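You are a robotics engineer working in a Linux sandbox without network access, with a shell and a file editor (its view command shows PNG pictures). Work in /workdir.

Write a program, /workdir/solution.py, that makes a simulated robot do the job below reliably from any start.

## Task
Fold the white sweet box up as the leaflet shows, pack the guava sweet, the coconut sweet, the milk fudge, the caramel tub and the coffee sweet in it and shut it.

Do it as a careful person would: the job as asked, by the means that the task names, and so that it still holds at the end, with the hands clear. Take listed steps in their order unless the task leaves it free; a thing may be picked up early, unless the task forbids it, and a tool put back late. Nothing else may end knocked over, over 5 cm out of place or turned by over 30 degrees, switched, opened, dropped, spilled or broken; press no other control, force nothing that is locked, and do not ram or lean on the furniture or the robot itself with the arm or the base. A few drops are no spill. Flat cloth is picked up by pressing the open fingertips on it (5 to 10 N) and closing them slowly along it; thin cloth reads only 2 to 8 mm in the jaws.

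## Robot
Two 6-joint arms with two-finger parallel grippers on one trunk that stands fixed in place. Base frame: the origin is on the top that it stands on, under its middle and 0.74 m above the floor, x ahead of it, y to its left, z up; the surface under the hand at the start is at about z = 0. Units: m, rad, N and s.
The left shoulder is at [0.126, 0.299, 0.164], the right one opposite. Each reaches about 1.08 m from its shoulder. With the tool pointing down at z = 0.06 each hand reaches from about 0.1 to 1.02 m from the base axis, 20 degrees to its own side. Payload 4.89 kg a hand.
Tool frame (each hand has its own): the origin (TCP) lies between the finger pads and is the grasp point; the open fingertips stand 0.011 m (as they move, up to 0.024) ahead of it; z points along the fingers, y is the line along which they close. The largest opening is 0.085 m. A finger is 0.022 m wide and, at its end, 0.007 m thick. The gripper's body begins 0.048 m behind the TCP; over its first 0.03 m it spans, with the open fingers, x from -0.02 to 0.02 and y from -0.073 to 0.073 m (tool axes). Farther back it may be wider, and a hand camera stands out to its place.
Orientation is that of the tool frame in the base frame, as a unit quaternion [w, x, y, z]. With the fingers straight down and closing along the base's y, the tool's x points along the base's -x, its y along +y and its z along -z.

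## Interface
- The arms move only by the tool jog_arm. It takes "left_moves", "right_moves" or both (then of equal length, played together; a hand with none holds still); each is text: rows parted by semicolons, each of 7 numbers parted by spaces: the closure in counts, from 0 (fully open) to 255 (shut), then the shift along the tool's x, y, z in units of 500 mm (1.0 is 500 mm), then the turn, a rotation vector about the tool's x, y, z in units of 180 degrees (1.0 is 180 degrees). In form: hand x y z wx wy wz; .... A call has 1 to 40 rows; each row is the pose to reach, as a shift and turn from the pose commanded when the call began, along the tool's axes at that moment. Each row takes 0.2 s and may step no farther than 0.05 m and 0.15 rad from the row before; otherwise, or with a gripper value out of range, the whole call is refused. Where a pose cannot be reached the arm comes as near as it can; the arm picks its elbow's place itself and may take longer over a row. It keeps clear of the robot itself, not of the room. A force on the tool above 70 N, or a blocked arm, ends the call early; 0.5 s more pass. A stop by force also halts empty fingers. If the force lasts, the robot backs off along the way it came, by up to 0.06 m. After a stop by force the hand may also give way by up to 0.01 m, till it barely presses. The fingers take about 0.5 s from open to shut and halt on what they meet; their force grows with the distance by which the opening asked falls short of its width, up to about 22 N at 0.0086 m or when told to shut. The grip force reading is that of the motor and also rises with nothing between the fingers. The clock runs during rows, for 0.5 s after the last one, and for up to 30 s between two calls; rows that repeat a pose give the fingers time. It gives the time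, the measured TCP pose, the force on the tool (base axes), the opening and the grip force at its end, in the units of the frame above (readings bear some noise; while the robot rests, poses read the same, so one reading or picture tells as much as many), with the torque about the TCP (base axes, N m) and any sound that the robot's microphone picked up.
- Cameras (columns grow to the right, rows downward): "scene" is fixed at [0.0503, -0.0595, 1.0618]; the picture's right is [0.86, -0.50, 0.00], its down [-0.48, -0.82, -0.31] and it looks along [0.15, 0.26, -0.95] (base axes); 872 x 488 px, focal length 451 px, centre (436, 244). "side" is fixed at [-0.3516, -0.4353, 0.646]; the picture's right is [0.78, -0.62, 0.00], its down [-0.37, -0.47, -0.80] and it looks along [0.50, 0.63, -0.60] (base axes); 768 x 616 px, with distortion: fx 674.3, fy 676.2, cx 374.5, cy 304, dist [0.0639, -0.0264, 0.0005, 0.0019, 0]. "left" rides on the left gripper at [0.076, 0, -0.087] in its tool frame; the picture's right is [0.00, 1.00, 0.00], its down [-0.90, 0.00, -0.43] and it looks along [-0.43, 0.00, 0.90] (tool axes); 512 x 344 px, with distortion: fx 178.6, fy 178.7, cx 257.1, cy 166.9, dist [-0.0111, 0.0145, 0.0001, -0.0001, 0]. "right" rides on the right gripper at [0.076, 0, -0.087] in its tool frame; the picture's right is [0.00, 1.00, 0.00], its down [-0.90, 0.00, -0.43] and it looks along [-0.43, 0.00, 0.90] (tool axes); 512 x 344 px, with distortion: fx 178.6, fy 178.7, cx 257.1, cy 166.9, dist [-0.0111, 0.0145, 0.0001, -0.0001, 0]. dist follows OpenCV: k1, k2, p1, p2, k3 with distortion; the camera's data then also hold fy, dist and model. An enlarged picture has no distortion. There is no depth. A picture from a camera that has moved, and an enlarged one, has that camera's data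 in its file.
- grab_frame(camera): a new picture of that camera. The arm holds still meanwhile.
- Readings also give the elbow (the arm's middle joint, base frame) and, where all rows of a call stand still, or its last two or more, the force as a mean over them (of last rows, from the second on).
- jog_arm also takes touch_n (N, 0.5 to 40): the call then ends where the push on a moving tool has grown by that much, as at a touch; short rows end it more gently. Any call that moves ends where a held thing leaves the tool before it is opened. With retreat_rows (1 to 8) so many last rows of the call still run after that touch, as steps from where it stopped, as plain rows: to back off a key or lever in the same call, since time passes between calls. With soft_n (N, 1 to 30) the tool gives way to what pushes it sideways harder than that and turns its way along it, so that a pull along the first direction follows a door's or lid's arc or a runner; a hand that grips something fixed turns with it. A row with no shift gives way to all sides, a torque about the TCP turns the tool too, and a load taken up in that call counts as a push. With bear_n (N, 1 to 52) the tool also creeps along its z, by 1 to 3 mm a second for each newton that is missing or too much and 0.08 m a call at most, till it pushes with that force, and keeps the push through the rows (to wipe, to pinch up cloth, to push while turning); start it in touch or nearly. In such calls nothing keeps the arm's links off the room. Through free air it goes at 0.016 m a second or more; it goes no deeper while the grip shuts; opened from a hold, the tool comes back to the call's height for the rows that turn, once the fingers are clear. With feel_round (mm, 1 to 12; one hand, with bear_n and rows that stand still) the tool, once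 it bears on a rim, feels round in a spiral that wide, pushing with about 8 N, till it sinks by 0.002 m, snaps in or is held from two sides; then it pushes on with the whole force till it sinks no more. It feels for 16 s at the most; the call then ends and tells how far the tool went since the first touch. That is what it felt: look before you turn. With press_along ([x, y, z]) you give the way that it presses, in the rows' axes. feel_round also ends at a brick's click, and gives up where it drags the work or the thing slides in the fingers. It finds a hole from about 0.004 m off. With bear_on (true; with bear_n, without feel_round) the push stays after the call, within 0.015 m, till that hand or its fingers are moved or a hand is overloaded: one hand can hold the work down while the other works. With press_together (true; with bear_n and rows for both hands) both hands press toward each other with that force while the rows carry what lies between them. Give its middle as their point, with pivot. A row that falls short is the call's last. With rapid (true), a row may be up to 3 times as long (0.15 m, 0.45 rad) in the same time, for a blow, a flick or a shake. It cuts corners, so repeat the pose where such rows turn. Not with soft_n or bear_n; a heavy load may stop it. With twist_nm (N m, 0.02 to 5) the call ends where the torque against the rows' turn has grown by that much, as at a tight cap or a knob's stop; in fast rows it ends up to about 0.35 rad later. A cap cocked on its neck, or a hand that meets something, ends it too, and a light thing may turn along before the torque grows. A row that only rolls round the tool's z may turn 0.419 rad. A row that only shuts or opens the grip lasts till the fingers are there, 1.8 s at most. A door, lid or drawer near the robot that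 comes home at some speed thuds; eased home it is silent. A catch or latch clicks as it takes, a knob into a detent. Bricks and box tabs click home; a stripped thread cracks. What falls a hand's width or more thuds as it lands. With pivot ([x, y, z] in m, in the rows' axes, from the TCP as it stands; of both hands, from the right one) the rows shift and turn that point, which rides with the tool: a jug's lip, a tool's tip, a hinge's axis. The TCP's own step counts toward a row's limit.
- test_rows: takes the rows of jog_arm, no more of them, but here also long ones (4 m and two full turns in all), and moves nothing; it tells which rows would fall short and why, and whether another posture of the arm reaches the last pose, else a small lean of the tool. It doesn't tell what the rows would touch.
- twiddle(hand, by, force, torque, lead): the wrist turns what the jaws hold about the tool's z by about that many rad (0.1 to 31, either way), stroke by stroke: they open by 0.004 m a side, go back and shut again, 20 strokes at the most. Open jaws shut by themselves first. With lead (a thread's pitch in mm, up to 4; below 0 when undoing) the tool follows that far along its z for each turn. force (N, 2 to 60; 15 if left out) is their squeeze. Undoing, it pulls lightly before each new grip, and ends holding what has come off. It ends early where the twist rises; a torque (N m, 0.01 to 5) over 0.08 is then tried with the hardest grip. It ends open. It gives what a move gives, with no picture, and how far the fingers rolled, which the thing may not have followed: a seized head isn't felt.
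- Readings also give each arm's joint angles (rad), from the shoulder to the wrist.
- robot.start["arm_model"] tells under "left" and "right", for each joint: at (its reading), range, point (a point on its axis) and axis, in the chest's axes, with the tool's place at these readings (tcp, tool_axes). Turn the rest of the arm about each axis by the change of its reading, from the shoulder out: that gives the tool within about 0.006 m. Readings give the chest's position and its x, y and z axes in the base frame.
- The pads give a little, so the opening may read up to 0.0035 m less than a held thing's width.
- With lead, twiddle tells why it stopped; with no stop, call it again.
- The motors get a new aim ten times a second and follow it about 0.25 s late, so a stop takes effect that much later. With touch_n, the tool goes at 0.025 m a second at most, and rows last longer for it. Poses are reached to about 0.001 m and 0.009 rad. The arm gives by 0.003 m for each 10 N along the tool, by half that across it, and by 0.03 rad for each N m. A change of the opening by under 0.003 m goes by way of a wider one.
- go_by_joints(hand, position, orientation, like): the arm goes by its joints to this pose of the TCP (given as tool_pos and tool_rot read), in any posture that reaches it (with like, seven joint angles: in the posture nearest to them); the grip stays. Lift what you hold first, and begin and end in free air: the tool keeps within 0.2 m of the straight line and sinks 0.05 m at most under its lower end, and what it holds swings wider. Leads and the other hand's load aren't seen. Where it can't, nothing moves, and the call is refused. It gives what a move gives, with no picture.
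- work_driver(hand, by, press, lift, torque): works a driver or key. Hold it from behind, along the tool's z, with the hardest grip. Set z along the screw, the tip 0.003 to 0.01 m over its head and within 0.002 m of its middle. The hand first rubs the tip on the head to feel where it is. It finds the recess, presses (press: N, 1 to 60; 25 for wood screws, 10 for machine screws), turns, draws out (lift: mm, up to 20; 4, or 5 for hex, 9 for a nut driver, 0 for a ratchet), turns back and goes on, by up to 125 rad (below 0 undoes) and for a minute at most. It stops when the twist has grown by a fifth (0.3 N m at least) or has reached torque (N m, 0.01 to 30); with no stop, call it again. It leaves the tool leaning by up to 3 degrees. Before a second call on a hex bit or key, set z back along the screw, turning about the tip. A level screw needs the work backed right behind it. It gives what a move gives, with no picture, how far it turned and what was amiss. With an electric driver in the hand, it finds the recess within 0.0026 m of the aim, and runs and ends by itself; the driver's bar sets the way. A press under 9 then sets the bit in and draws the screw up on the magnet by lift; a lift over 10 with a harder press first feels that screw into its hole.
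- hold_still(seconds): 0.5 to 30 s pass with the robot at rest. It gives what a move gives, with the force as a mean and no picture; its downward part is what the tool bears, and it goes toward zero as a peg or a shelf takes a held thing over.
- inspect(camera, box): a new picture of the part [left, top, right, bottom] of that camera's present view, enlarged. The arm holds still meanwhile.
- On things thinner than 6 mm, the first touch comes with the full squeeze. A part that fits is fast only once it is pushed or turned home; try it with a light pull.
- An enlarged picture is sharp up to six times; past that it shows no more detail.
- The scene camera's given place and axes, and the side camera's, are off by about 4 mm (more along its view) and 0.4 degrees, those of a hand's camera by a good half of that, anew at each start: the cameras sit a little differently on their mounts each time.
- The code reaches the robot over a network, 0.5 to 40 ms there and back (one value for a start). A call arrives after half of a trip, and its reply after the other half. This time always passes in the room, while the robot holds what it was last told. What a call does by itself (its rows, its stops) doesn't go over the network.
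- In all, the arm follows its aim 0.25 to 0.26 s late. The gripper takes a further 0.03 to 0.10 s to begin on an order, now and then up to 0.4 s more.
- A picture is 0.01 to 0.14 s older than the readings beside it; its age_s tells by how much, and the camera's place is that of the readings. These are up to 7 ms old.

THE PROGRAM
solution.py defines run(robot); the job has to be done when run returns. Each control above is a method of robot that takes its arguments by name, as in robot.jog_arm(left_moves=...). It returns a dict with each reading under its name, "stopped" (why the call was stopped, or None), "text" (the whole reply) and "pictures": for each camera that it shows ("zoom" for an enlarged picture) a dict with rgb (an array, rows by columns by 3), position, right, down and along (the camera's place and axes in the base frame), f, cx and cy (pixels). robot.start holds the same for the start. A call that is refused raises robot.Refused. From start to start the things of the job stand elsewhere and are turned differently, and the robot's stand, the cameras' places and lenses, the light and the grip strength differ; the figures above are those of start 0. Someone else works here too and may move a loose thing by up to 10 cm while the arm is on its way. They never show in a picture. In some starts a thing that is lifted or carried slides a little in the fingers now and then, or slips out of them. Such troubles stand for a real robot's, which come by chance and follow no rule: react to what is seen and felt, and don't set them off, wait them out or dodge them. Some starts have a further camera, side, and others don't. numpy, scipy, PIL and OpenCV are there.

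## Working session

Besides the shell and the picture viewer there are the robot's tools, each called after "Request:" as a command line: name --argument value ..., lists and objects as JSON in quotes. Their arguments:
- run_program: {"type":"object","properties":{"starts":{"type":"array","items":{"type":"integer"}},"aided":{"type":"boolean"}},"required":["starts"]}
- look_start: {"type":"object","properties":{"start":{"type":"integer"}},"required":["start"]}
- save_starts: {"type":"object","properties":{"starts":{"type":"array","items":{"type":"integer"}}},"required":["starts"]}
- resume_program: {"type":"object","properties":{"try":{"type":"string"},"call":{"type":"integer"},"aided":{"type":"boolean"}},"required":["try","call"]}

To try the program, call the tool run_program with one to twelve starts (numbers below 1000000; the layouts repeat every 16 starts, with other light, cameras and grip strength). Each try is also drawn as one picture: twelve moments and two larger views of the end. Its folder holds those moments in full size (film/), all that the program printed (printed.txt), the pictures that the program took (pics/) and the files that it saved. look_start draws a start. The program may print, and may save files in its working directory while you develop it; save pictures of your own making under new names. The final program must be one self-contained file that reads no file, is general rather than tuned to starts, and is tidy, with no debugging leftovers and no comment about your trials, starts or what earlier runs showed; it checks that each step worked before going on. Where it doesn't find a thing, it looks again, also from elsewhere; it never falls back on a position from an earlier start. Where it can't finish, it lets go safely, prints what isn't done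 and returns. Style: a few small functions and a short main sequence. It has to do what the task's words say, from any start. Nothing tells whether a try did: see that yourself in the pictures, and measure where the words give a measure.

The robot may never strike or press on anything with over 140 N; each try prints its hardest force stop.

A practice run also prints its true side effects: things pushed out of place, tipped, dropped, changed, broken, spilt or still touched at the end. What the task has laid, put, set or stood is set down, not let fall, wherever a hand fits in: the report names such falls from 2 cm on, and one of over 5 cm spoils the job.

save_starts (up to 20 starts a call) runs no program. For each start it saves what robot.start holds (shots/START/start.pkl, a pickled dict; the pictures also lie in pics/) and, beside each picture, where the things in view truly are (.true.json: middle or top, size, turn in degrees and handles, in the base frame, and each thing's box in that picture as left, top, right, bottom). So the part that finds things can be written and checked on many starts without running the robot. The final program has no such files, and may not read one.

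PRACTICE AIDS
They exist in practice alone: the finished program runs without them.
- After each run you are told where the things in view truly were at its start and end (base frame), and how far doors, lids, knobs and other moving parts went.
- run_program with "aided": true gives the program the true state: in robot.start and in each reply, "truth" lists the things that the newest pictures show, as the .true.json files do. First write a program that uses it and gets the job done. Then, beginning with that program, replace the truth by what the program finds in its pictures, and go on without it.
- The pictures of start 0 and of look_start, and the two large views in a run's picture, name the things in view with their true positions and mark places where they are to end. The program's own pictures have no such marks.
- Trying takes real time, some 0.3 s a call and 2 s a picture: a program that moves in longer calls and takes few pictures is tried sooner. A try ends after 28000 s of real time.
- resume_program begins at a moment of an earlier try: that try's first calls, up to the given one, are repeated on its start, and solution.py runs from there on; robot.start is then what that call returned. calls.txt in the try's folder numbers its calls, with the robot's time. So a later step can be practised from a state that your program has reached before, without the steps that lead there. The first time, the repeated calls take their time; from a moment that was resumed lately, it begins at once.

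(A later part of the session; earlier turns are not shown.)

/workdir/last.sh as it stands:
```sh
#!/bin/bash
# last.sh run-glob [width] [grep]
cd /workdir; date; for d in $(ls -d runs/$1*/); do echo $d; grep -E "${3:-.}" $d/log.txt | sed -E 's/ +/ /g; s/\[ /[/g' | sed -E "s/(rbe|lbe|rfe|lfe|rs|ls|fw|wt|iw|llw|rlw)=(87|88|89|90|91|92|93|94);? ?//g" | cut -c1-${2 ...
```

Request:
run_program --starts '[3,14,6,15]' --aided true

```text
start 3: the program ran to its end; ended at 164 s after 67 calls; force stops 0; side effects: sweet box is still touched; sweet box front is still touched; sweet box left side is still touched; sweet box left front ear is still touched; picture: runs/043_start3/film.png
truly, at the start (base frame, m): white sweet box middle [0.107, 0.16, 0.002], turned 172.0 degrees; guava sweet middle [0.331, 0.303, 0.018], turned -87.0 degrees; white sweet box inside top [0.107, 0.159, 0.003], turned 172.0 degrees; coconut sweet middle [0.329, 0.213, 0.018], turned -91.0 degrees; milk fudge middle [0.327, 0.123, 0.018], turned -97.0 degrees; caramel tub middle [0.324, 0.033, 0.018], turned -91.0 degrees; coffee sweet middle [0.322, -0.057, 0.018], turned -88.0 degrees; sweet box leaflet middle [0.529, 0.156, 0.133], turned -90.0 degrees; yellow face cloth middle [0.356, 0.613, 0.02], its own corners [[0.258, 0.627, 0.003], [0.335, 0.555, 0.003], [0.529, 0.632, 0.003], [0.325, 0.723, 0.005]], 34% lying open; sweets board middle [0.327, 0.123, 0.005], turned -91.0 degrees; white sweet box left side middle [0.223, 0.144, 0.002], turned to 0.0 degrees (shut 90.0, open 0.0); white sweet box left back ear middle [0.207, 0.037, 0.002], turned to 0.0 degrees (shut 90.0, open 0.0); white sweet box left front ear middle [0.238, 0.253, 0.002], turned to -0.0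 degrees (shut 90.0, open 0.0); white sweet box left lid wing middle [0.182, -0.068, 0.002], turned to 0.0 degrees (shut 90.0, open 0.0)
truly, at the end (base frame, m): white sweet box middle [0.026, 0.198, 0.011], turned 83.0 degrees; guava sweet middle [0.331, 0.303, 0.018], turned -87.0 degrees; white sweet box inside top [0.024, 0.199, 0.012], turned 83.0 degrees; coconut sweet middle [0.329, 0.213, 0.018], turned -91.0 degrees; milk fudge middle [0.327, 0.123, 0.018], turned -97.0 degrees; caramel tub middle [0.324, 0.033, 0.018], turned -91.0 degrees; coffee sweet middle [0.322, -0.057, 0.018], turned -88.0 degrees; white sweet box left front ear middle [0.121, 0.117, 0.039], turned to 24.8 degrees (shut 90.0, open 0.0); white sweet box back wall middle [-0.081, 0.212, 0.001], turned to 6.9 degrees (shut 90.0, open 0.0); white sweet box right back ear middle [-0.067, 0.287, 0.025], turned to 42.0 degrees (shut 90.0, open 0.0); white sweet box left side middle [0.014, 0.12, 0.032], turned to 120.2 degrees (shut 90.0, open 0.0); white sweet box front wall middle [0.133, 0.185, 0.018], turned to -13.2 degrees (shut 90.0, open 0.0); white sweet box wall top middle [0.161, 0.181, 0.015], turned to 1.0 degrees (shut 90.0, open 0.0); white sweet box left back ear middle [-0.084, 0.112, 0.033], turned to -59.1 degrees (shut 90.0, open 0.0); white sweet box right side middle [0.035, 0.292, 0.036], turned to 84.6 degrees (shut 90.0, open 0.0); white sweet box inner wall middle [0.188, 0.178, 0.013], turned to 1.2 degrees (shut 90.0, open 0.0)
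truly, parts that move: white sweet box left side turns from 90 (shut) to 0 (open) degrees: 0 at the start, 0 to 161.2 on the way, 120.2 at the end; white sweet box left back ear turns from 90 (shut) to 0 (open) degrees: 0 at the start, -78.9 to 4.8 on the way, -59.1 at the end; white sweet box left front ear turns from 90 (shut) to 0 (open) degrees: -0 at the start, -78.9 to 27 on the way, 24.8 at the end; white sweet box left lid wing turns from 90 (shut) to 0 (open) degrees: 0 at the start, 0 to 0.1 on the way, 0.1 at the end; white sweet box lid flap turns from 90 (shut) to 0 (open) degrees: 0 at the start, 0 to 0 on the way, 0 at the end; white sweet box lid turns from 90 (shut) to 0 (open) degrees: 0 at the start, -2.4 to 0.1 on the way, -2.4 at the end; white sweet box back wall turns from 90 (shut) to 0 (open) degrees: -0 at the start, -1.8 to 7.2 on the way, 6.9 at the end; white sweet box front wall turns from 90 (shut) to 0 (open) degrees: -0 at the start, -15.7 to 1.1 on the way, -13.2 at the end
FAILED an ear is not folded in

start 14: the program ran to its end; ended at 130 s after 50 calls; force stops 0; side effects: sweet box right side is still touched; picture: runs/043_start14/film.png
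truly, at the start (base frame, m): white sweet box middle [0.026, -0.148, 0.002], turned -179.0 degrees; guava sweet middle [0.244, 0.044, 0.018], turned -81.0 degrees; white sweet box inside top [0.026, -0.15, 0.003], turned -179.0 degrees; coconut sweet middle [0.252, -0.046, 0.018], turned -85.0 degrees; milk fudge middle [0.26, -0.136, 0.018], turned -91.0 degrees; caramel tub middle [0.268, -0.225, 0.018], turned -85.0 degrees; coffee sweet middle [0.277, -0.315, 0.018], turned -82.0 degrees; sweet box leaflet middle [0.44, -0.107, 0.133], turned -88.0 degrees; red sock middle [0.295, -0.603, 0.008], its own corners (two of the hem, then the upper outer ends) [[0.153, -0.571, 0.012], [0.289, -0.669, 0.008], [0.446, -0.591, 0.011], [0.418, -0.542, 0.016]], the middle of its top edge [0.266, -0.599, 0.006], 100% lying open; red sock middle [0.295, -0.599, 0.002], its own corners (two of the hem, then the upper outer ends) [[0.152, -0.567, 0.004], [0.289, -0.666, 0.002], [0.447, -0.588, 0.003], [0.417, -0.536, 0.006]], the middle of its top edge [0.266, -0.595, 0.001], 100% lying open; sweets board middle [0.26, -0.136, 0.005], turned -85.0 degrees; white sweet box left lid wing middle [0.135, -0.362, 0.002], turned to 0.0 degrees (shut 90.0, open 0.0); white sweet box left side middle [0.142, -0.146, 0.002], turned to 0.0 degrees (shut 90.0, open 0.0); white sweet box left front ear middle [0.14, -0.036, 0.002], turned to -0.0 degrees (shut 90.0, open 0.0)
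truly, at the end (base frame, m): white sweet box middle [0.038, -0.197, 0.005], turned 1.0 degrees; guava sweet middle [0.244, 0.044, 0.018], turned -81.0 degrees; white sweet box inside top [0.037, -0.195, 0.007], turned 1.0 degrees; coconut sweet middle [0.252, -0.046, 0.018], turned -85.0 degrees; milk fudge middle [0.26, -0.136, 0.018], turned -91.0 degrees; caramel tub middle [0.268, -0.225, 0.018], turned -85.0 degrees; coffee sweet middle [0.277, -0.315, 0.018], turned -82.0 degrees; white sweet box right side middle [0.134, -0.194, 0.029], turned to 77.8 degrees (shut 90.0, open 0.0); white sweet box right front ear middle [0.164, -0.279, 0.027], turned to -81.6 degrees (shut 90.0, open 0.0); white sweet box right back ear middle [0.106, -0.114, 0.031], turned to 91.4 degrees (shut 90.0, open 0.0); white sweet box front wall middle [0.039, -0.305, 0.01], turned to 0.0 degrees (shut 90.0, open 0.0); white sweet box wall top middle [0.04, -0.333, 0.011], turned to 0.0 degrees (shut 90.0, open 0.0); sweets board middle [0.26, -0.136, 0.005], turned -85.0 degrees; white sweet box inner wall middle [0.04, -0.36, 0.012], turned to -0.0 degrees (shut 90.0, open 0.0); white sweet box left side middle [-0.054, -0.197, 0.03], turned to 89.0 degrees (shut 90.0, open 0.0); white sweet box back wall middle [0.036, -0.088, 0.002], turned to 2.4 degrees (shut 90.0, open 0.0)
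truly, parts that move: white sweet box left lid wing turns from 90 (shut) to 0 (open) degrees: 0 at the start, 0 to 0.1 on the way, 0.1 at the end; white sweet box left side turns from 90 (shut) to 0 (open) degrees: 0 at the start, 0 to 161.3 on the way, 89 at the end; white sweet box left front ear turns from 90 (shut) to 0 (open) degrees: -0 at the start, -78.9 to -0 on the way, -44.1 at the end; white sweet box inner wall turns from 90 (shut) to 0 (open) degrees: 0 at the start, 0 to 0 on the way, -0 at the end; white sweet box wall top turns from 90 (shut) to 0 (open) degrees: -0 at the start, -0 to -0 on the way, 0 at the end; white sweet box left back ear turns from 90 (shut) to 0 (open) degrees: 0 at the start, -78.9 to 0.9 on the way, -44.2 at the end; white sweet box back wall turns from 90 (shut) to 0 (open) degrees: -0 at the start, -0.1 to 2.4 on the way, 2.4 at the end; white sweet box lid turns from 90 (shut) to 0 (open) degrees: 0 at the start, -0.1 to 0 on the way, -0 at the end
FAILED the side wall is not between the fingers

start 6: the program ran to its end; ended at 203 s after 94 calls; force stops 1, the hardest at 70 N; side effects: sweet box is still touched; sweet box front is still touched; sweet box inner is still touched; picture: runs/043_start6/film.png
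truly, at the start (base frame, m): white sweet box middle [0.011, 0.201, 0.002], turned 162.0 degrees; guava sweet middle [0.253, 0.349, 0.018], turned -86.0 degrees; white sweet box inside top [0.01, 0.199, 0.003], turned 162.0 degrees; coconut sweet middle [0.252, 0.259, 0.018], turned -90.0 degrees; milk fudge middle [0.252, 0.169, 0.018], turned -96.0 degrees; caramel tub middle [0.251, 0.079, 0.018], turned -90.0 degrees; coffee sweet middle [0.251, -0.011, 0.018], turned -87.0 degrees; sweet box leaflet middle [0.455, 0.163, 0.133], turned -103.0 degrees; sweets board middle [0.252, 0.169, 0.005], turned -90.0 degrees; yellow face cloth middle [0.306, 0.663, 0.02], its own corners [[0.208, 0.677, 0.003], [0.285, 0.605, 0.003], [0.479, 0.682, 0.003], [0.275, 0.773, 0.005]], 34% lying open; white sweet box left side middle [0.121, 0.166, 0.002], turned to 0.0 degrees (shut 90.0, open 0.0); white sweet box left back ear middle [0.088, 0.063, 0.002], turned to 0.0 degrees (shut 90.0, open 0.0); white sweet box left front ear middle [0.155, 0.271, 0.002], turned to -0.0 degrees (shut 90.0, open 0.0); red sock middle [0.295, -0.303, 0.008], its own corners (two of the hem, then the upper outer ends) [[0.153, -0.271, 0.012], [0.289, -0.369, 0.008], [0.446, -0.291, 0.011], [0.418, -0.242, 0.016]], the middle of its top edge [0.266, -0.299, 0.006], 100% lying open; red sock middle [0.294, -0.299, 0.002], its own corners (two of the hem, then the upper outer ends) [[0.152, -0.267, 0.004], [0.289, -0.366, 0.002], [0.447, -0.288, 0.003], [0.417, -0.236, 0.006]], the middle of its top edge [0.266, -0.295, 0.001], 100% lying open; white sweet box left lid wing middle [0.046, -0.036, 0.002], turned to 0.0 degrees (shut 90.0, open 0.0)
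truly, at the end (base frame, m): white sweet box middle [-0.004, 0.205, 0.002], turned 90.0 degrees; guava sweet middle [0.253, 0.349, 0.018], turned -86.0 degrees; white sweet box inside top [-0.005, 0.205, 0.003], turned 90.0 degrees; coconut sweet middle [0.252, 0.259, 0.018], turned -90.0 degrees; milk fudge middle [0.252, 0.169, 0.018], turned -96.0 degrees; caramel tub middle [0.251, 0.079, 0.018], turned -90.0 degrees; coffee sweet middle [0.251, -0.011, 0.018], turned -87.0 degrees; white sweet box left front ear middle [0.077, 0.144, 0.025], turned to 89.6 degrees (shut 90.0, open 0.0); white sweet box back wall middle [-0.112, 0.205, 0.002], turned to 0.0 degrees (shut 90.0, open 0.0); white sweet box wall top middle [0.077, 0.205, 0.052], turned to 69.8 degrees (shut 90.0, open 0.0); white sweet box inner wall middle [0.074, 0.205, 0.029], turned to 110.3 degrees (shut 90.0, open 0.0); white sweet box front wall middle [0.08, 0.205, 0.026], turned to 90.0 degrees (shut 90.0, open 0.0); white sweet box left back ear middle [-0.083, 0.142, 0.025], turned to 92.9 degrees (shut 90.0, open 0.0); white sweet box left side middle [-0.004, 0.114, 0.026], turned to 91.5 degrees (shut 90.0, open 0.0); white sweet box right back ear middle [-0.11, 0.307, 0.026], turned to -22.7 degrees (shut 90.0, open 0.0); white sweet box right front ear middle [0.077, 0.267, 0.026], turned to 89.6 degrees (shut 90.0, open 0.0)
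truly, parts that move: white sweet box left side turns from 90 (shut) to 0 (open) degrees: 0 at the start, 0 to 161.2 on the way, 91.5 at the end; white sweet box left back ear turns from 90 (shut) to 0 (open) degrees: 0 at the start, -78.9 to 172 on the way, 92.9 at the end; white sweet box left front ear turns from 90 (shut) to 0 (open) degrees: -0 at the start, -78.9 to 172 on the way, 89.6 at the end; white sweet box left lid wing turns from 90 (shut) to 0 (open) degrees: 0 at the start, 0 to 0.1 on the way, 0.1 at the end; white sweet box front wall turns from 90 (shut) to 0 (open) degrees: -0 at the start, -0 to 90.6 on the way, 90 at the end; white sweet box wall top turns from 90 (shut) to 0 (open) degrees: -0 at the start, -0 to 97.5 on the way, 69.8 at the end; white sweet box right back ear turns from 90 (shut) to 0 (open) degrees: 0 at the start, -78.8 to 0.1 on the way, -22.7 at the end; white sweet box right side turns from 90 (shut) to 0 (open) degrees: -0 at the start, -0 to 161.3 on the way, 90 at the end
FAILED stopped in row 8 (left hand): the force on the tool passed its limit at 70 N (the readings are from after the stop); the commanded pose is now the measured one

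start 15: the program ran to its end; ended at 333 s after 136 calls; force stops 0; side effects: none; picture: runs/043_start15/film.png
truly, at the start (base frame, m): white sweet box middle [0.07, 0.223, 0.002], turned -160.0 degrees; guava sweet middle [0.321, 0.348, 0.018], turned -86.0 degrees; white sweet box inside top [0.071, 0.222, 0.003], turned -160.0 degrees; coconut sweet middle [0.321, 0.258, 0.018], turned -90.0 degrees; milk fudge middle [0.322, 0.168, 0.018], turned -96.0 degrees; caramel tub middle [0.322, 0.078, 0.018], turned -90.0 degrees; coffee sweet middle [0.322, -0.012, 0.018], turned -87.0 degrees; sweet box leaflet middle [0.517, 0.21, 0.133], turned -85.0 degrees; yellow face cloth middle [0.356, 0.663, 0.02], its own corners [[0.258, 0.677, 0.003], [0.335, 0.606, 0.003], [0.529, 0.682, 0.003], [0.325, 0.773, 0.005]], 34% lying open; sweets board middle [0.322, 0.168, 0.005], turned -90.0 degrees; white sweet box left lid wing middle [0.244, 0.057, 0.002], turned to 0.0 degrees (shut 90.0, open 0.0); white sweet box left back ear middle [0.217, 0.162, 0.002], turned to 0.0 degrees (shut 90.0, open 0.0); white sweet box left front ear middle [0.142, 0.367, 0.002], turned to -0.0 degrees (shut 90.0, open 0.0); white sweet box left side middle [0.18, 0.263, 0.002], turned to 0.0 degrees (shut 90.0, open 0.0); white sweet box lid flap middle [0.177, -0.069, 0.002], turned to 0.0 degrees (shut 90.0, open 0.0); white sweet box lid middle [0.143, 0.024, 0.002], turned to 0.0 degrees (shut 90.0, open 0.0)
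truly, at the end (base frame, m): white sweet box middle [0.1, 0.192, 0.002], turned 90.0 degrees; guava sweet middle [0.129, 0.224, 0.012], turned -90.0 degrees; white sweet box inside top [0.098, 0.192, 0.003], turned 90.0 degrees; coconut sweet middle [0.067, 0.246, 0.012], turned -90.0 degrees; milk fudge middle [0.069, 0.195, 0.012], turned -90.0 degrees; caramel tub middle [0.318, 0.144, 0.018], turned -89.0 degrees; coffee sweet middle [0.315, -0.011, 0.018], turned -87.0 degrees; sweets board middle [0.311, 0.169, 0.005], turned -90.0 degrees; white sweet box left front ear middle [0.181, 0.131, 0.025], turned to 89.6 degrees (shut 90.0, open 0.0); white sweet box front wall middle [0.184, 0.192, 0.026], turned to 89.4 degrees (shut 90.0, open 0.0); white sweet box wall top middle [0.181, 0.192, 0.051], turned to 88.0 degrees (shut 90.0, open 0.0); white sweet box inner wall middle [0.177, 0.192, 0.027], turned to 91.2 degrees (shut 90.0, open 0.0); white sweet box lid flap middle [-0.143, 0.192, 0.152], turned to 55.7 degrees (shut 90.0, open 0.0); white sweet box left side middle [0.1, 0.101, 0.026], turned to 91.5 degrees (shut 90.0, open 0.0); white sweet box right front ear middle [0.18, 0.254, 0.026], turned to 89.6 degrees (shut 90.0, open 0.0); sweet box leaflet middle [0.517, 0.21, 0.133], turned -85.0 degrees
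truly, parts that move: white sweet box left lid wing turns from 90 (shut) to 0 (open) degrees: 0 at the start, 0 to 150.3 on the way, 89.8 at the end; white sweet box left back ear turns from 90 (shut) to 0 (open) degrees: 0 at the start, -78.9 to 172 on the way, 92 at the end; white sweet box left front ear turns from 90 (shut) to 0 (open) degrees: -0 at the start, -78.9 to 171.7 on the way, 89.6 at the end; white sweet box left side turns from 90 (shut) to 0 (open) degrees: 0 at the start, 0 to 161.1 on the way, 91.5 at the end; white sweet box lid flap turns from 90 (shut) to 0 (open) degrees: 0 at the start, -61.4 to 99.6 on the way, 55.7 at the end; white sweet box lid turns from 90 (shut) to 0 (open) degrees: 0 at the start, -2 to 13.6 on the way, 2.8 at the end; white sweet box right lid wing turns from 90 (shut) to 0 (open) degrees: 0 at the start, 0 to 142.9 on the way, 85.1 at the end; white sweet box back wall turns from 90 (shut) to 0 (open) degrees: -0 at the start, -2 to 37 on the way, 37 at the end
FAILED the caramel tub is not between the fingers
```

```bash
cd /workdir; ./last.sh 043 165 'side wall|beside|swept|opened|ear|squeeze|open|rim|!|FAILED|pinched' | grep -v -E '^\[(5|6)[0-9]\.'
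```

```text
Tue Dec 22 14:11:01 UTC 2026
runs/043_start14/
[103.7] pinch side wall l: p=[-66,172,48] F=[0.0,-1.2,0.8] w=2.8 || BOX [30,195,2] 0 t0; lbe=-44; lfe=-44; ls=84; rbe=-35; rs=85
[113.3] beside r: p=[193,74,42] F=[0.9,0.2,0.3] w=8.0 || BOX [30,194,2] 0 t0; lbe=-44; lfe=-44; rbe=-35
[117.0] swept r: p=[122,137,36] F=[-1.3,-0.1,-0.2] w=51.7 || BOX [30,193,2] 0 t0; lbe=-44; lfe=-44; rbe=146; 
[119.2] pinched r: p=[121,137,39] F=[-2.4,-0.4,-0.1] w=9.1 || BOX [30,193,2] 0 t0; lbe=-44; lfe=-44; rbe=172; 
[121.2] opened r: p=[90,137,32] F=[-0.3,0.3,0.3] w=70.4 || BOX [30,193,2] 0 t0; lbe=-44; lfe=-44; rfe=-80; 
[122.9] ear r: p=[104,132,91] F=[0.6,0.3,-0.5] w=70.4 || BOX [30,193,2] 0 t0; lbe=-44; lfe=-44; 
[129.9] pinch side wall r: p=[140,231,50] F=[1.7,-0.6,11.0] w=6.3 || BOX [38,197,5] -1 t2; bw=2; rfe=-82; rs=78
FAILED the side wall is not between the fingers
runs/043_start15/
[89.2] beside r: p=[193,75,40] F=[-0.6,-0.3,-0.1] w=8.3 || BOX [30,195,2] 0 t0; lbe=-44; ls=95; rbe=-44; rfe=-44; 
[92.9] swept r: p=[121,138,35] F=[-0.5,-0.3,0.0] w=52.9 || BOX [28,195,2] -1 t0; lbe=147; lfe=-44; rbe=-44; rfe=-44; 
[94.8] pinched r: p=[119,138,39] F=[-1.8,1.0,0.2] w=8.9 || BOX [29,195,2] -1 t0; lbe=172; lfe=-44; rbe=-44; rfe=-44; 
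[96.8] opened r: p=[90,138,31] F=[0.1,-0.1,0.1] w=70.0 || BOX [29,195,2] -1 t0; rbe=-44; rfe=-44; 
[98.5] ear r: p=[105,133,91] F=[-0.8,-0.3,0.6] w=70.0 || BOX [29,195,2] -1 t0; rbe=-44; rfe=-44; 
[105.3] pinch side wall r: p=[138,231,47] F=[1.1,-1.8,5.8] w=2.8 || BOX [31,196,5] -1 t2; bw=2; lfe=-40; ls=69; rfe=-44; 
[107.4] beside l: p=[-136,75,40] F=[-0.1,0.4,-0.5] w=8.1 || BOX [31,196,5] -1 t2; lfe=-40; ls=70; rbe=-44; 
[111.2] swept l: p=[-63,141,37] F=[-2.3,-2.1,2.3] w=53.3 || BOX [32,196,5] -1 t2; bw=2; lfe=-39; ls=70; rbe=-13; rfe=-44; rs=140
[113.6] pinched l: p=[-61,141,40] F=[-2.3,-1.2,0.9] w=9.2 || BOX [32,195,5] -1 t2; bw=2; lfe=-39; ls=70; rbe=-14; rfe=-44; rs=121
[115.5] opened l: p=[-32,139,32] F=[-0.3,0.4,0.0] w=70.0 || BOX [31,195,5] -1 t2; bw=2; lfe=-35; ls=69; rbe=-20; rfe=-44; rs=95
[117.3] ear l: p=[-44,136,92] F=[0.4,0.5,0.0] w=70.0 || BOX [31,195,5] -1 t2; bw=2; lfe=-35; ls=69; rbe=-20; rs=95
[120.9] beside l: p=[-134,269,42] F=[0.4,0.3,0.6] w=7.9 || BOX [30,156,5] -1 t2; bw=2; lfe=-33; ls=69; rfe=-44; rs=95
[124.7] swept l: p=[-61,202,37] F=[-0.7,0.3,-0.4] w=51.9 || BOX [31,152,5] 1 t1; iw=1; lfe=-24; ls=68; rbe=-23; rfe=148; wt=1
[126.7] pinched l: p=[-60,202,40] F=[4.5,-0.1,-0.3] w=8.2 || BOX [30,152,5] 0 t1; iw=1; lfe=-23; ls=68; rbe=-23; rfe=172; wt=1
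[128.7] opened l: p=[-31,204,33] F=[-0.1,-0.2,-0.5] w=70.2 || BOX [31,152,5] 0 t1; iw=1; lfe=-22; ls=68; rbe=-23; wt=1
[130.4] ear l: p=[-44,209,94] F=[-0.1,0.1,-0.3] w=70.2 || BOX [31,152,5] 0 t1; iw=1; lfe=-22; ls=68; rbe=-23; wt=1
[145.4] beside r: p=[154,43,42] F=[0.7,0.2,-0.3] w=7.9 || BOX [29,203,1] -90 t0; l=-2; lfe=-34; rbe=-23; wt=1
[149.2] swept r: p=[87,114,38] F=[0.3,0.6,-0.5] w=51.6 || BOX [30,203,1] -90 t0; l=-2; lfe=145; rbe=-23; wt=1
[156.2] pinched r: p=[88,114,41] F=[1.4,-1.0,0.7] w=8.4 || BOX [30,203,1] -90 t0; l=-2; lfe=172; rbe=-23; wt=1
[158.1] opened r: p=[87,145,33] F=[0.2,-0.4,0.2] w=70.9 || BOX [30,203,1] -90 t0; lfe=101; rbe=-23; wt=1
[159.8] ear r: p=[92,130,93] F=[-0.6,0.1,0.5] w=70.9 || BOX [30,203,1] -90 t0; l=-2; lfe=101; rbe=-23; wt=1
[191.8] squeeze r: p=[109,192,34] F=[20.0,-4.8,0.6] w=9.4 || BOX [28,202,2] -90 t0; iw=110; rbe=-23; wt=70
[193.5] open r: p=[109,193,98] F=[0.1,0.1,-0.8] w=30.1 || BOX [28,202,1] -90 t0; iw=101; rbe=-23; wt=78
 [196.0] ! heard: click, click
[196.0] rim52 r: p=[108,205,77] F=[-0.1,-0.6,3.7] w=0.1 || BOX [29,202,1] -90 t0; iw=98; rbe=-23; wt=81
[197.1] rim49 r: p=[108,205,76] F=[-0.5,-2.8,9.3] w=0.1 || BOX [29,202,1] -90 t0; iw=98; rbe=-23; wt=81
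[198.3] rim46 r: p=[108,205,76] F=[-1.5,-5.1,15.9] w=0.1 || BOX [29,202,1] -90 t0; iw=95; rbe=-23; wt=84
[199.4] rim43 r: p=[108,205,76] F=[-2.6,-5.2,20.0] w=0.1 || BOX [29,202,1] -90 t0; rbe=-23; 
FAILED the caramel tub is not between the fingers
runs/043_start3/
[92.8] beside r: p=[193,75,39] F=[-0.3,0.3,-0.2] w=8.1 || BOX [30,192,2] 0 t0; lbe=-44; ls=95; rbe=-44; rfe=-44; 
[97.1] swept r: p=[121,138,35] F=[-0.6,0.3,0.5] w=52.1 || BOX [27,201,2] 2 t0; lbe=5; rbe=-44; rfe=-44; 
[99.0] pinched r: p=[120,139,39] F=[0.4,-0.2,0.2] w=9.0 || BOX [27,201,2] 2 t0; lbe=5; rbe=-44; rfe=-44; 
[100.9] opened r: p=[92,137,30] F=[-0.4,0.1,0.6] w=70.1 || BOX [27,201,2] 2 t0; lbe=5; rbe=-44; rfe=-44; 
[102.6] ear r: p=[105,131,91] F=[0.5,0.0,-0.4] w=70.1 || BOX [27,201,2] 2 t0; lbe=5; rbe=-44; rfe=-44; 
[109.1] pinch side wall r: p=[139,231,46] F=[0.1,-1.5,2.7] w=2.7 || BOX [32,205,5] -1 t2; bw=2; lbe=4; lfe=-35; ls=69; rbe=-44; 
[111.2] beside l: p=[-134,76,39] F=[-0.6,-0.2,0.3] w=7.7 || BOX [32,205,5] -1 t2; bw=2; lbe=4; lfe=-35; ls=69; rbe=-44; 
[114.9] swept l: p=[-61,141,36] F=[0.1,-4.3,0.4] w=52.0 || BOX [31,246,3] -23 t0; lbe=4; lfe=-21; ls=72; rbe=24; rs=83
[117.2] pinched l: p=[-60,141,40] F=[0.2,-1.9,1.5] w=8.1 || BOX [31,243,3] -21 t1; lbe=4; lfe=-25; ls=72; rbe=48; rs=81
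[119.1] opened l: p=[-30,140,33] F=[0.6,-2.1,1.4] w=70.8 || BOX [31,242,3] -21 t1; bw=1; lbe=4; lfe=-30; ls=72; rbe=51; rs=76
[120.8] ear l: p=[-44,135,92] F=[-1.0,0.2,0.6] w=70.8 || BOX [31,207,5] -1 t2; bw=2; lbe=4; lfe=-34; ls=69; rbe=42; rs=76
[124.4] beside l: p=[-135,268,40] F=[0.3,0.3,-0.9] w=9.1 || BOX [31,167,4] -1 t2; bw=2; lbe=4; lfe=-33; ls=69; rfe=-35; rs=76
[128.1] swept l: p=[-62,203,37] F=[-0.2,0.7,0.0] w=53.1 || BOX [31,165,4] 0 t2; lbe=4; lfe=-32; ls=69; rbe=49; rfe=156; 
[130.2] pinched l: p=[-60,203,41] F=[6.4,0.1,-0.5] w=10.3 || BOX [29,166,5] 0 t2; lbe=4; lfe=-31; ls=69; rbe=42; rfe=172; 
[132.2] opened l: p=[-30,204,32] F=[-0.4,-0.3,1.0] w=70.4 || BOX [31,166,4] -1 t2; lbe=4; lfe=-31; ls=69; rbe=45; 
[133.9] ear l: p=[-45,210,93] F=[0.1,-0.4,-0.4] w=70.4 || BOX [31,166,4] -1 t2; lbe=4; lfe=-31; ls=69; rbe=44; 
[148.8] beside r: p=[153,45,42] F=[-0.2,-0.1,0.1] w=8.2 || BOX [43,204,1] -90 t0; fw=1; l=-2; lbe=-60; lfe=-34; rbe=42; 
[152.5] swept r: p=[98,110,40] F=[32.1,-16.3,9.6] w=59.0 || BOX [28,199,11] -96 t7; bw=7; fw=-16; iw=1; lbe=-59; lfe=27; ls=121; rbe=42; rs=85; wt=1
[163.8] pinched r: p=[95,112,43] F=[22.1,-11.0,6.5] w=49.5 || BOX [26,198,11] -97 t7; bw=7; fw=-13; iw=1; lbe=-59; lfe=25; ls=120; rbe=42; rs=85; wt=1
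FAILED an ear is not folded in
runs/043_start6/
[88.2] beside r: p=[195,74,39] F=[0.1,0.1,-0.1] w=8.0 || BOX [31,193,2] -1 t0; lbe=-44; ls=95; rbe=-44; rfe=-44; 
[91.9] swept r: p=[123,139,35] F=[0.5,-0.3,-0.3] w=52.1 || BOX [29,192,2] -1 t0; lbe=152; rbe=-44; rfe=-44; 
[94.0] pinched r: p=[120,138,38] F=[-4.5,1.7,-0.9] w=8.5 || BOX [32,192,2] -1 t0; lbe=172; rbe=-44; rfe=-44; 
[96.0] opened r: p=[91,138,31] F=[0.6,-0.4,0.8] w=69.9 || BOX [32,192,2] -1 t0; rbe=-44; rfe=-44; 
[97.7] ear r: p=[106,133,91] F=[0.0,0.4,-0.8] w=69.9 || BOX [32,192,2] -1 t0; rbe=-44; rfe=-44; 
[104.6] pinch side wall r: p=[140,232,47] F=[0.3,-0.4,5.6] w=2.8 || BOX [33,192,5] -1 t2; lfe=-40; ls=70; rfe=-44; 
[106.7] beside l: p=[-132,77,40] F=[-0.8,0.8,0.5] w=7.8 || BOX [33,192,5] -1 t2; lfe=-40; ls=70; rbe=-44; 
[110.4] swept l: p=[-60,140,37] F=[-2.9,-2.3,2.9] w=53.6 || BOX [35,191,5] -1 t2; bw=2; lfe=-39; ls=70; rbe=-15; rs=141
[112.5] pinched l: p=[-59,140,40] F=[-2.6,0.9,0.3] w=8.2 || BOX [35,191,5] -1 t2; bw=2; lfe=-39; ls=70; rbe=-15; rs=121
[114.5] opened l: p=[-29,140,33] F=[-0.4,-0.7,-0.7] w=70.0 || BOX [34,191,5] -1 t2; bw=2; lfe=-36; ls=70; rbe=-21; rs=95
[116.2] ear l: p=[-44,135,92] F=[0.8,0.1,0.3] w=70.0 || BOX [34,191,5] -1 t2; bw=2; lfe=-36; ls=70; rbe=-21; rs=95
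[119.8] beside l: p=[-134,269,40] F=[0.2,0.5,0.1] w=7.2 || BOX [32,152,5] -1 t2; lfe=-34; ls=69; rfe=-44; rs=95
[123.5] swept l: p=[-61,204,37] F=[-0.1,0.5,0.1] w=52.7 || BOX [33,148,4] 1 t1; iw=1; lfe=-24; ls=68; rfe=145; wt=1
[125.8] pinched l: p=[-59,202,42] F=[2.3,0.6,0.4] w=8.8 || BOX [32,148,5] 0 t1; iw=1; lfe=-24; ls=68; rfe=172; wt=1
[127.8] opened l: p=[-30,204,34] F=[0.7,0.0,0.4] w=70.4 || BOX [33,148,4] 0 t1; iw=1; lfe=-23; ls=68; wt=1
[129.5] ear l: p=[-45,209,93] F=[-0.3,-0.5,0.2] w=70.4 || BOX [33,148,4] 0 t1; iw=1; lfe=-24; ls=68; wt=1
[144.6] beside r: p=[121,44,39] F=[0.1,-0.4,-0.3] w=7.7 || BOX [-5,206,1] -90 t0; l=-2; lfe=-35; rbe=-23; wt=1
[148.3] swept r: p=[56,114,37] F=[0.2,0.7,-0.5] w=51.6 || BOX [-5,206,1] -90 t0; l=-2; lfe=144; rbe=-23; wt=1
[155.1] pinched r: p=[56,115,41] F=[1.3,0.1,-0.4] w=8.3 || BOX [-5,206,1] -90 t0; l=-2; lfe=172; rbe=-23; wt=1
[157.0] opened r: p=[54,145,33] F=[0.2,-1.1,-0.2] w=70.6 || BOX [-4,206,1] -90 t0; iw=1; lfe=101; rbe=-23; wt=1
[158.7] ear r: p=[60,131,94] F=[0.6,-0.2,0.4] w=70.6 || BOX [-4,206,1] -90 t0; l=-2; lfe=101; rbe=-23; wt=1
[192.1] squeeze r: p=[74,193,34] F=[18.8,-1.8,0.9] w=9.5 || BOX [-6,205,1] -90 t0; iw=111; rbe=-23; wt=69
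[193.8] open r: p=[78,193,98] F=[-0.1,-0.8,-0.7] w=30.1 || BOX [-6,205,1] -90 t0; iw=109; rbe=-23; wt=70
[196.2] rim52 r: p=[75,206,78] F=[2.4,0.0,4.9] w=0.2 || BOX [-6,205,1] -90 t0; iw=109; rbe=-23; wt=70
[197.3] rim49 r: p=[75,206,77] F=[1.4,-1.4,11.6] w=0.2 || BOX [-6,205,1] -90 t0; iw=109; rbe=-23; wt=70
[198.4] rim46 r: p=[75,206,77] F=[0.9,-3.8,18.6] w=0.2 || BOX [-6,205,1] -90 t0; iw=109; rbe=-23; wt=70
[199.6] rim43 r: p=[75,206,77] F=[1.0,-6.4,25.2] w=0.2 || BOX [-6,205,1] -90 t0; iw=109; rbe=-23; wt=70
 [202.7] ! stopped in row 8 (left hand): the force on the tool passed its limit at 70 N (the readings are from after the stop); the commanded pose is now the measure
FAILED stopped in row 8 (left hand): the force on the tool passed its limit at 70 N (the readings are from after the stop); the commanded pose is now the measured on
```

```bash
cd /workdir; ls; wc -l src/*; cat src/a_core.py
```

```text
dev
last.sh
pics
runs
shots
solution.py
src
start0
  188 src/a_core.py
  331 src/c_fold.py
   89 src/d_main0.py
   38 src/z_dev.py
  646 total
"""Fold the sweet box as its leaflet shows, pack the five sweets in it and shut it.

The box's own frame has its origin in the middle of the base, x across the side walls and
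y toward the front wall. Lengths within a Frame are in mm, all angles in degrees.
"""
import re

import cv2
import numpy as np
from scipy.spatial.transform import Rotation

HANDS = ("left", "right")
OTHER = {"left": "right", "right": "left"}
SIDE = {"left": -1, "right": 1}     # the side wall that each hand works on
UP = np.array([0.0, 0.0, 1.0])
DOWN = np.diag([-1.0, 1.0, -1.0])   # tool axes with the fingers straight down
SHUT = 255
STAY = None                         # a waypoint that repeats the one before


class Failed(Exception):
    """A step did not come out as it should."""


def require(condition, trouble):
    if not condition:
        raise Failed(trouble)


# ---------------------------------------------------------------- poses

def about(axis, degrees):
    return Rotation.from_euler(axis, degrees, degrees=True).as_matrix()


def sin(degrees):
    return np.sin(np.radians(degrees))


def cos(degrees):
    return np.cos(np.radians(degrees))


def tip_reach(gap):
    """How far (m) the fingertips stand ahead of the TCP with the jaws gap mm apart."""
    return (np.sqrt(57.5 ** 2 - (gap / 2 - 5.7) ** 2) - 33.5) / 1000


def closure(gap):
    return int(np.clip(round(SHUT * (1 - gap / 85)), 0, SHUT))


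def jaws(tips, along, across, gap=0):
    """The waypoint with the fingertips' middle at tips, pointing along, closing across."""
    axes = np.column_stack([np.cross(across, along), across, along])
    return tips - along * tip_reach(gap), axes, closure(gap)


def shut(pose):
    return pose[0], pose[1], SHUT


def shifted(pose, by):
    return pose[0] + by, pose[1], pose[2]


class Frame:
    """A level frame on the table, with its origin at (x, y) m."""

    def __init__(self, x, y, yaw):
        self.origin, self.yaw, self.axes = np.array([x, y, 0.0]), yaw, about("z", yaw)

    def point(self, *mm):
        return self.origin + self.axes @ mm / 1000

    def local(self, point):
        return (point - self.origin) @ self.axes * 1000

    def moved(self, x, y, yaw=0):
        return Frame(*self.point(x, y, 0)[:2], self.yaw + yaw)

    def tool(self, x, y, z, yaw=0, lean_x=0, lean_y=0, gap=0):
        """Fingers down with their lowest corner at z, the wrist leaning toward +x and +y."""
        lean = Rotation.from_rotvec(np.radians([-lean_y, lean_x, 0])).as_matrix()
        axes = self.axes @ lean @ about("z", yaw) @ DOWN
        corner = 11 * abs(axes[2, 0]) + 4.2 * abs(axes[2, 1])
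        return jaws(self.point(x, y, z + corner), axes[:, 2], axes[:, 1], gap)


TABLE = Frame(0, 0, 0)


# ---------------------------------------------------------------- moving

def rows_through(start, way, step, turn):
    """Cut a list of waypoints into rows that the arm accepts."""
    rows = []
    for goal in way:
        goal = start if goal is STAY else goal
        shift = goal[0] - start[0]
        swing = Rotation.from_matrix(start[1].T @ goal[1]).as_rotvec()
        count = max(1, int(np.ceil(max(np.linalg.norm(shift) / step, np.linalg.norm(swing) / turn) - 1e-6)))
        rows += [(start[0] + shift * k, start[1] @ Rotation.from_rotvec(swing * k).as_matrix(), goal[2])
                 for k in np.arange(1, count + 1) / count]
        start = goal
    return rows


class Arms:
    """Moves the hands through waypoints (position, axes, closure) in the base frame.

    After mirror() the hands swap their names and y its sign, in readings and moves alike.
    """

    def __init__(self, robot):
        self.robot, self.now = robot, robot.start
        self.real, self.flip = {hand: hand for hand in HANDS}, np.ones(3)
        self.goal = {hand: (*self.pose(hand), closure(self.gap(hand))) for hand in HANDS}
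        self.aim = dict(self.goal)      # what the robot holds; a stop parts it from the goal
        restore(self)  # dev

    def mirror(self):
        self.real, self.flip = OTHER, np.array([1, -1, 1])
        self.goal = {OTHER[hand]: (*self.reflect(position, axes), grip) for hand, (position, axes, grip) in self.goal.items()}
        self.aim = dict(self.goal)

    def reflect(self, position, axes):
        return position * self.flip, axes * np.outer(self.flip, self.flip)

    def reading(self, hand, name):
        return np.array(self.now[f"{self.real[hand]}_{name}"])

    def pose(self, hand):
        return self.reflect(self.reading(hand, "tool_pos"), Rotation.from_quat(np.roll(self.reading(hand, "tool_rot"), -1)).as_matrix())

    def gap(self, hand):
        return self.reading(hand, "grip_width") * 1000

    def force(self, hand):
        return self.reading(hand, "contact_force") * self.flip

    def tips(self, hand):
        position, axes = self.pose(hand)
        return position + axes[:, 2] * tip_reach(self.gap(hand))

    def wait(self, seconds):
        self.now = self.robot.hold_still(seconds=seconds)

    def rise(self, hand, mm=85):
        self.go(hand, shifted(self.goal[hand], UP * mm / 1000))

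    def go(self, hand, *way, step=0.04, turn=0.13):
        """Card that springs off a finger ends a call as a lost load does: the rest is then sent anew."""
        rows = rows_through(self.aim[hand], way, step, turn)
        for _ in range(len(rows) // 40 + 6):
            done = self.play(hand, rows[:40])
            rows = rows_through(self.aim[hand], rows[done:], 0.045, 0.145)
            if not rows:
                return
        raise Failed(f"the {self.real[hand]} hand keeps being stopped")

    def text(self, hand, rows):
        position, axes = self.aim[hand][:2]
        lines = []
        for row in rows:
            shift, swing = self.reflect((row[0] - position) @ axes, axes.T @ row[1])
            numbers = np.r_[shift / 0.5, Rotation.from_matrix(swing).as_rotvec() / np.pi]
            lines.append(f"{row[2]} " + " ".join(f"{n:.6f}" for n in numbers))
        return ";".join(lines)

    def play(self, hand, rows):
        """Send one call, and give the number of rows that it finished."""
        moves, other = {hand: rows}, OTHER[hand]
        if self.aim[other] is not self.goal[other]:
            moves[other] = [self.goal[other]] * len(rows)
        self.now = self.robot.jog_arm(**{self.real[h] + "_moves": self.text(h, moves[h]) for h in moves})
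        for h in moves:
            self.aim[h] = self.goal[h] = moves[h][-1]
        stop = self.now["stopped"]
        short = "out of reach" in self.now["text"] and np.linalg.norm(self.pose(hand)[0] - rows[-1][0]) > 0.004
        if stop or short:
            self.aim.update({h: (*self.pose(h), self.goal[h][2]) for h in (HANDS if stop else [hand])})
        keep(self)  # dev
        if short or stop and "left the tool" not in stop:
            self.goal = dict(self.aim)
            raise Failed(stop or f"the {self.real[hand]} hand cannot reach its place")
        row = re.search(r"row (\d+)", stop or "")
        return int(row[1]) - 1 if row else len(rows)
```

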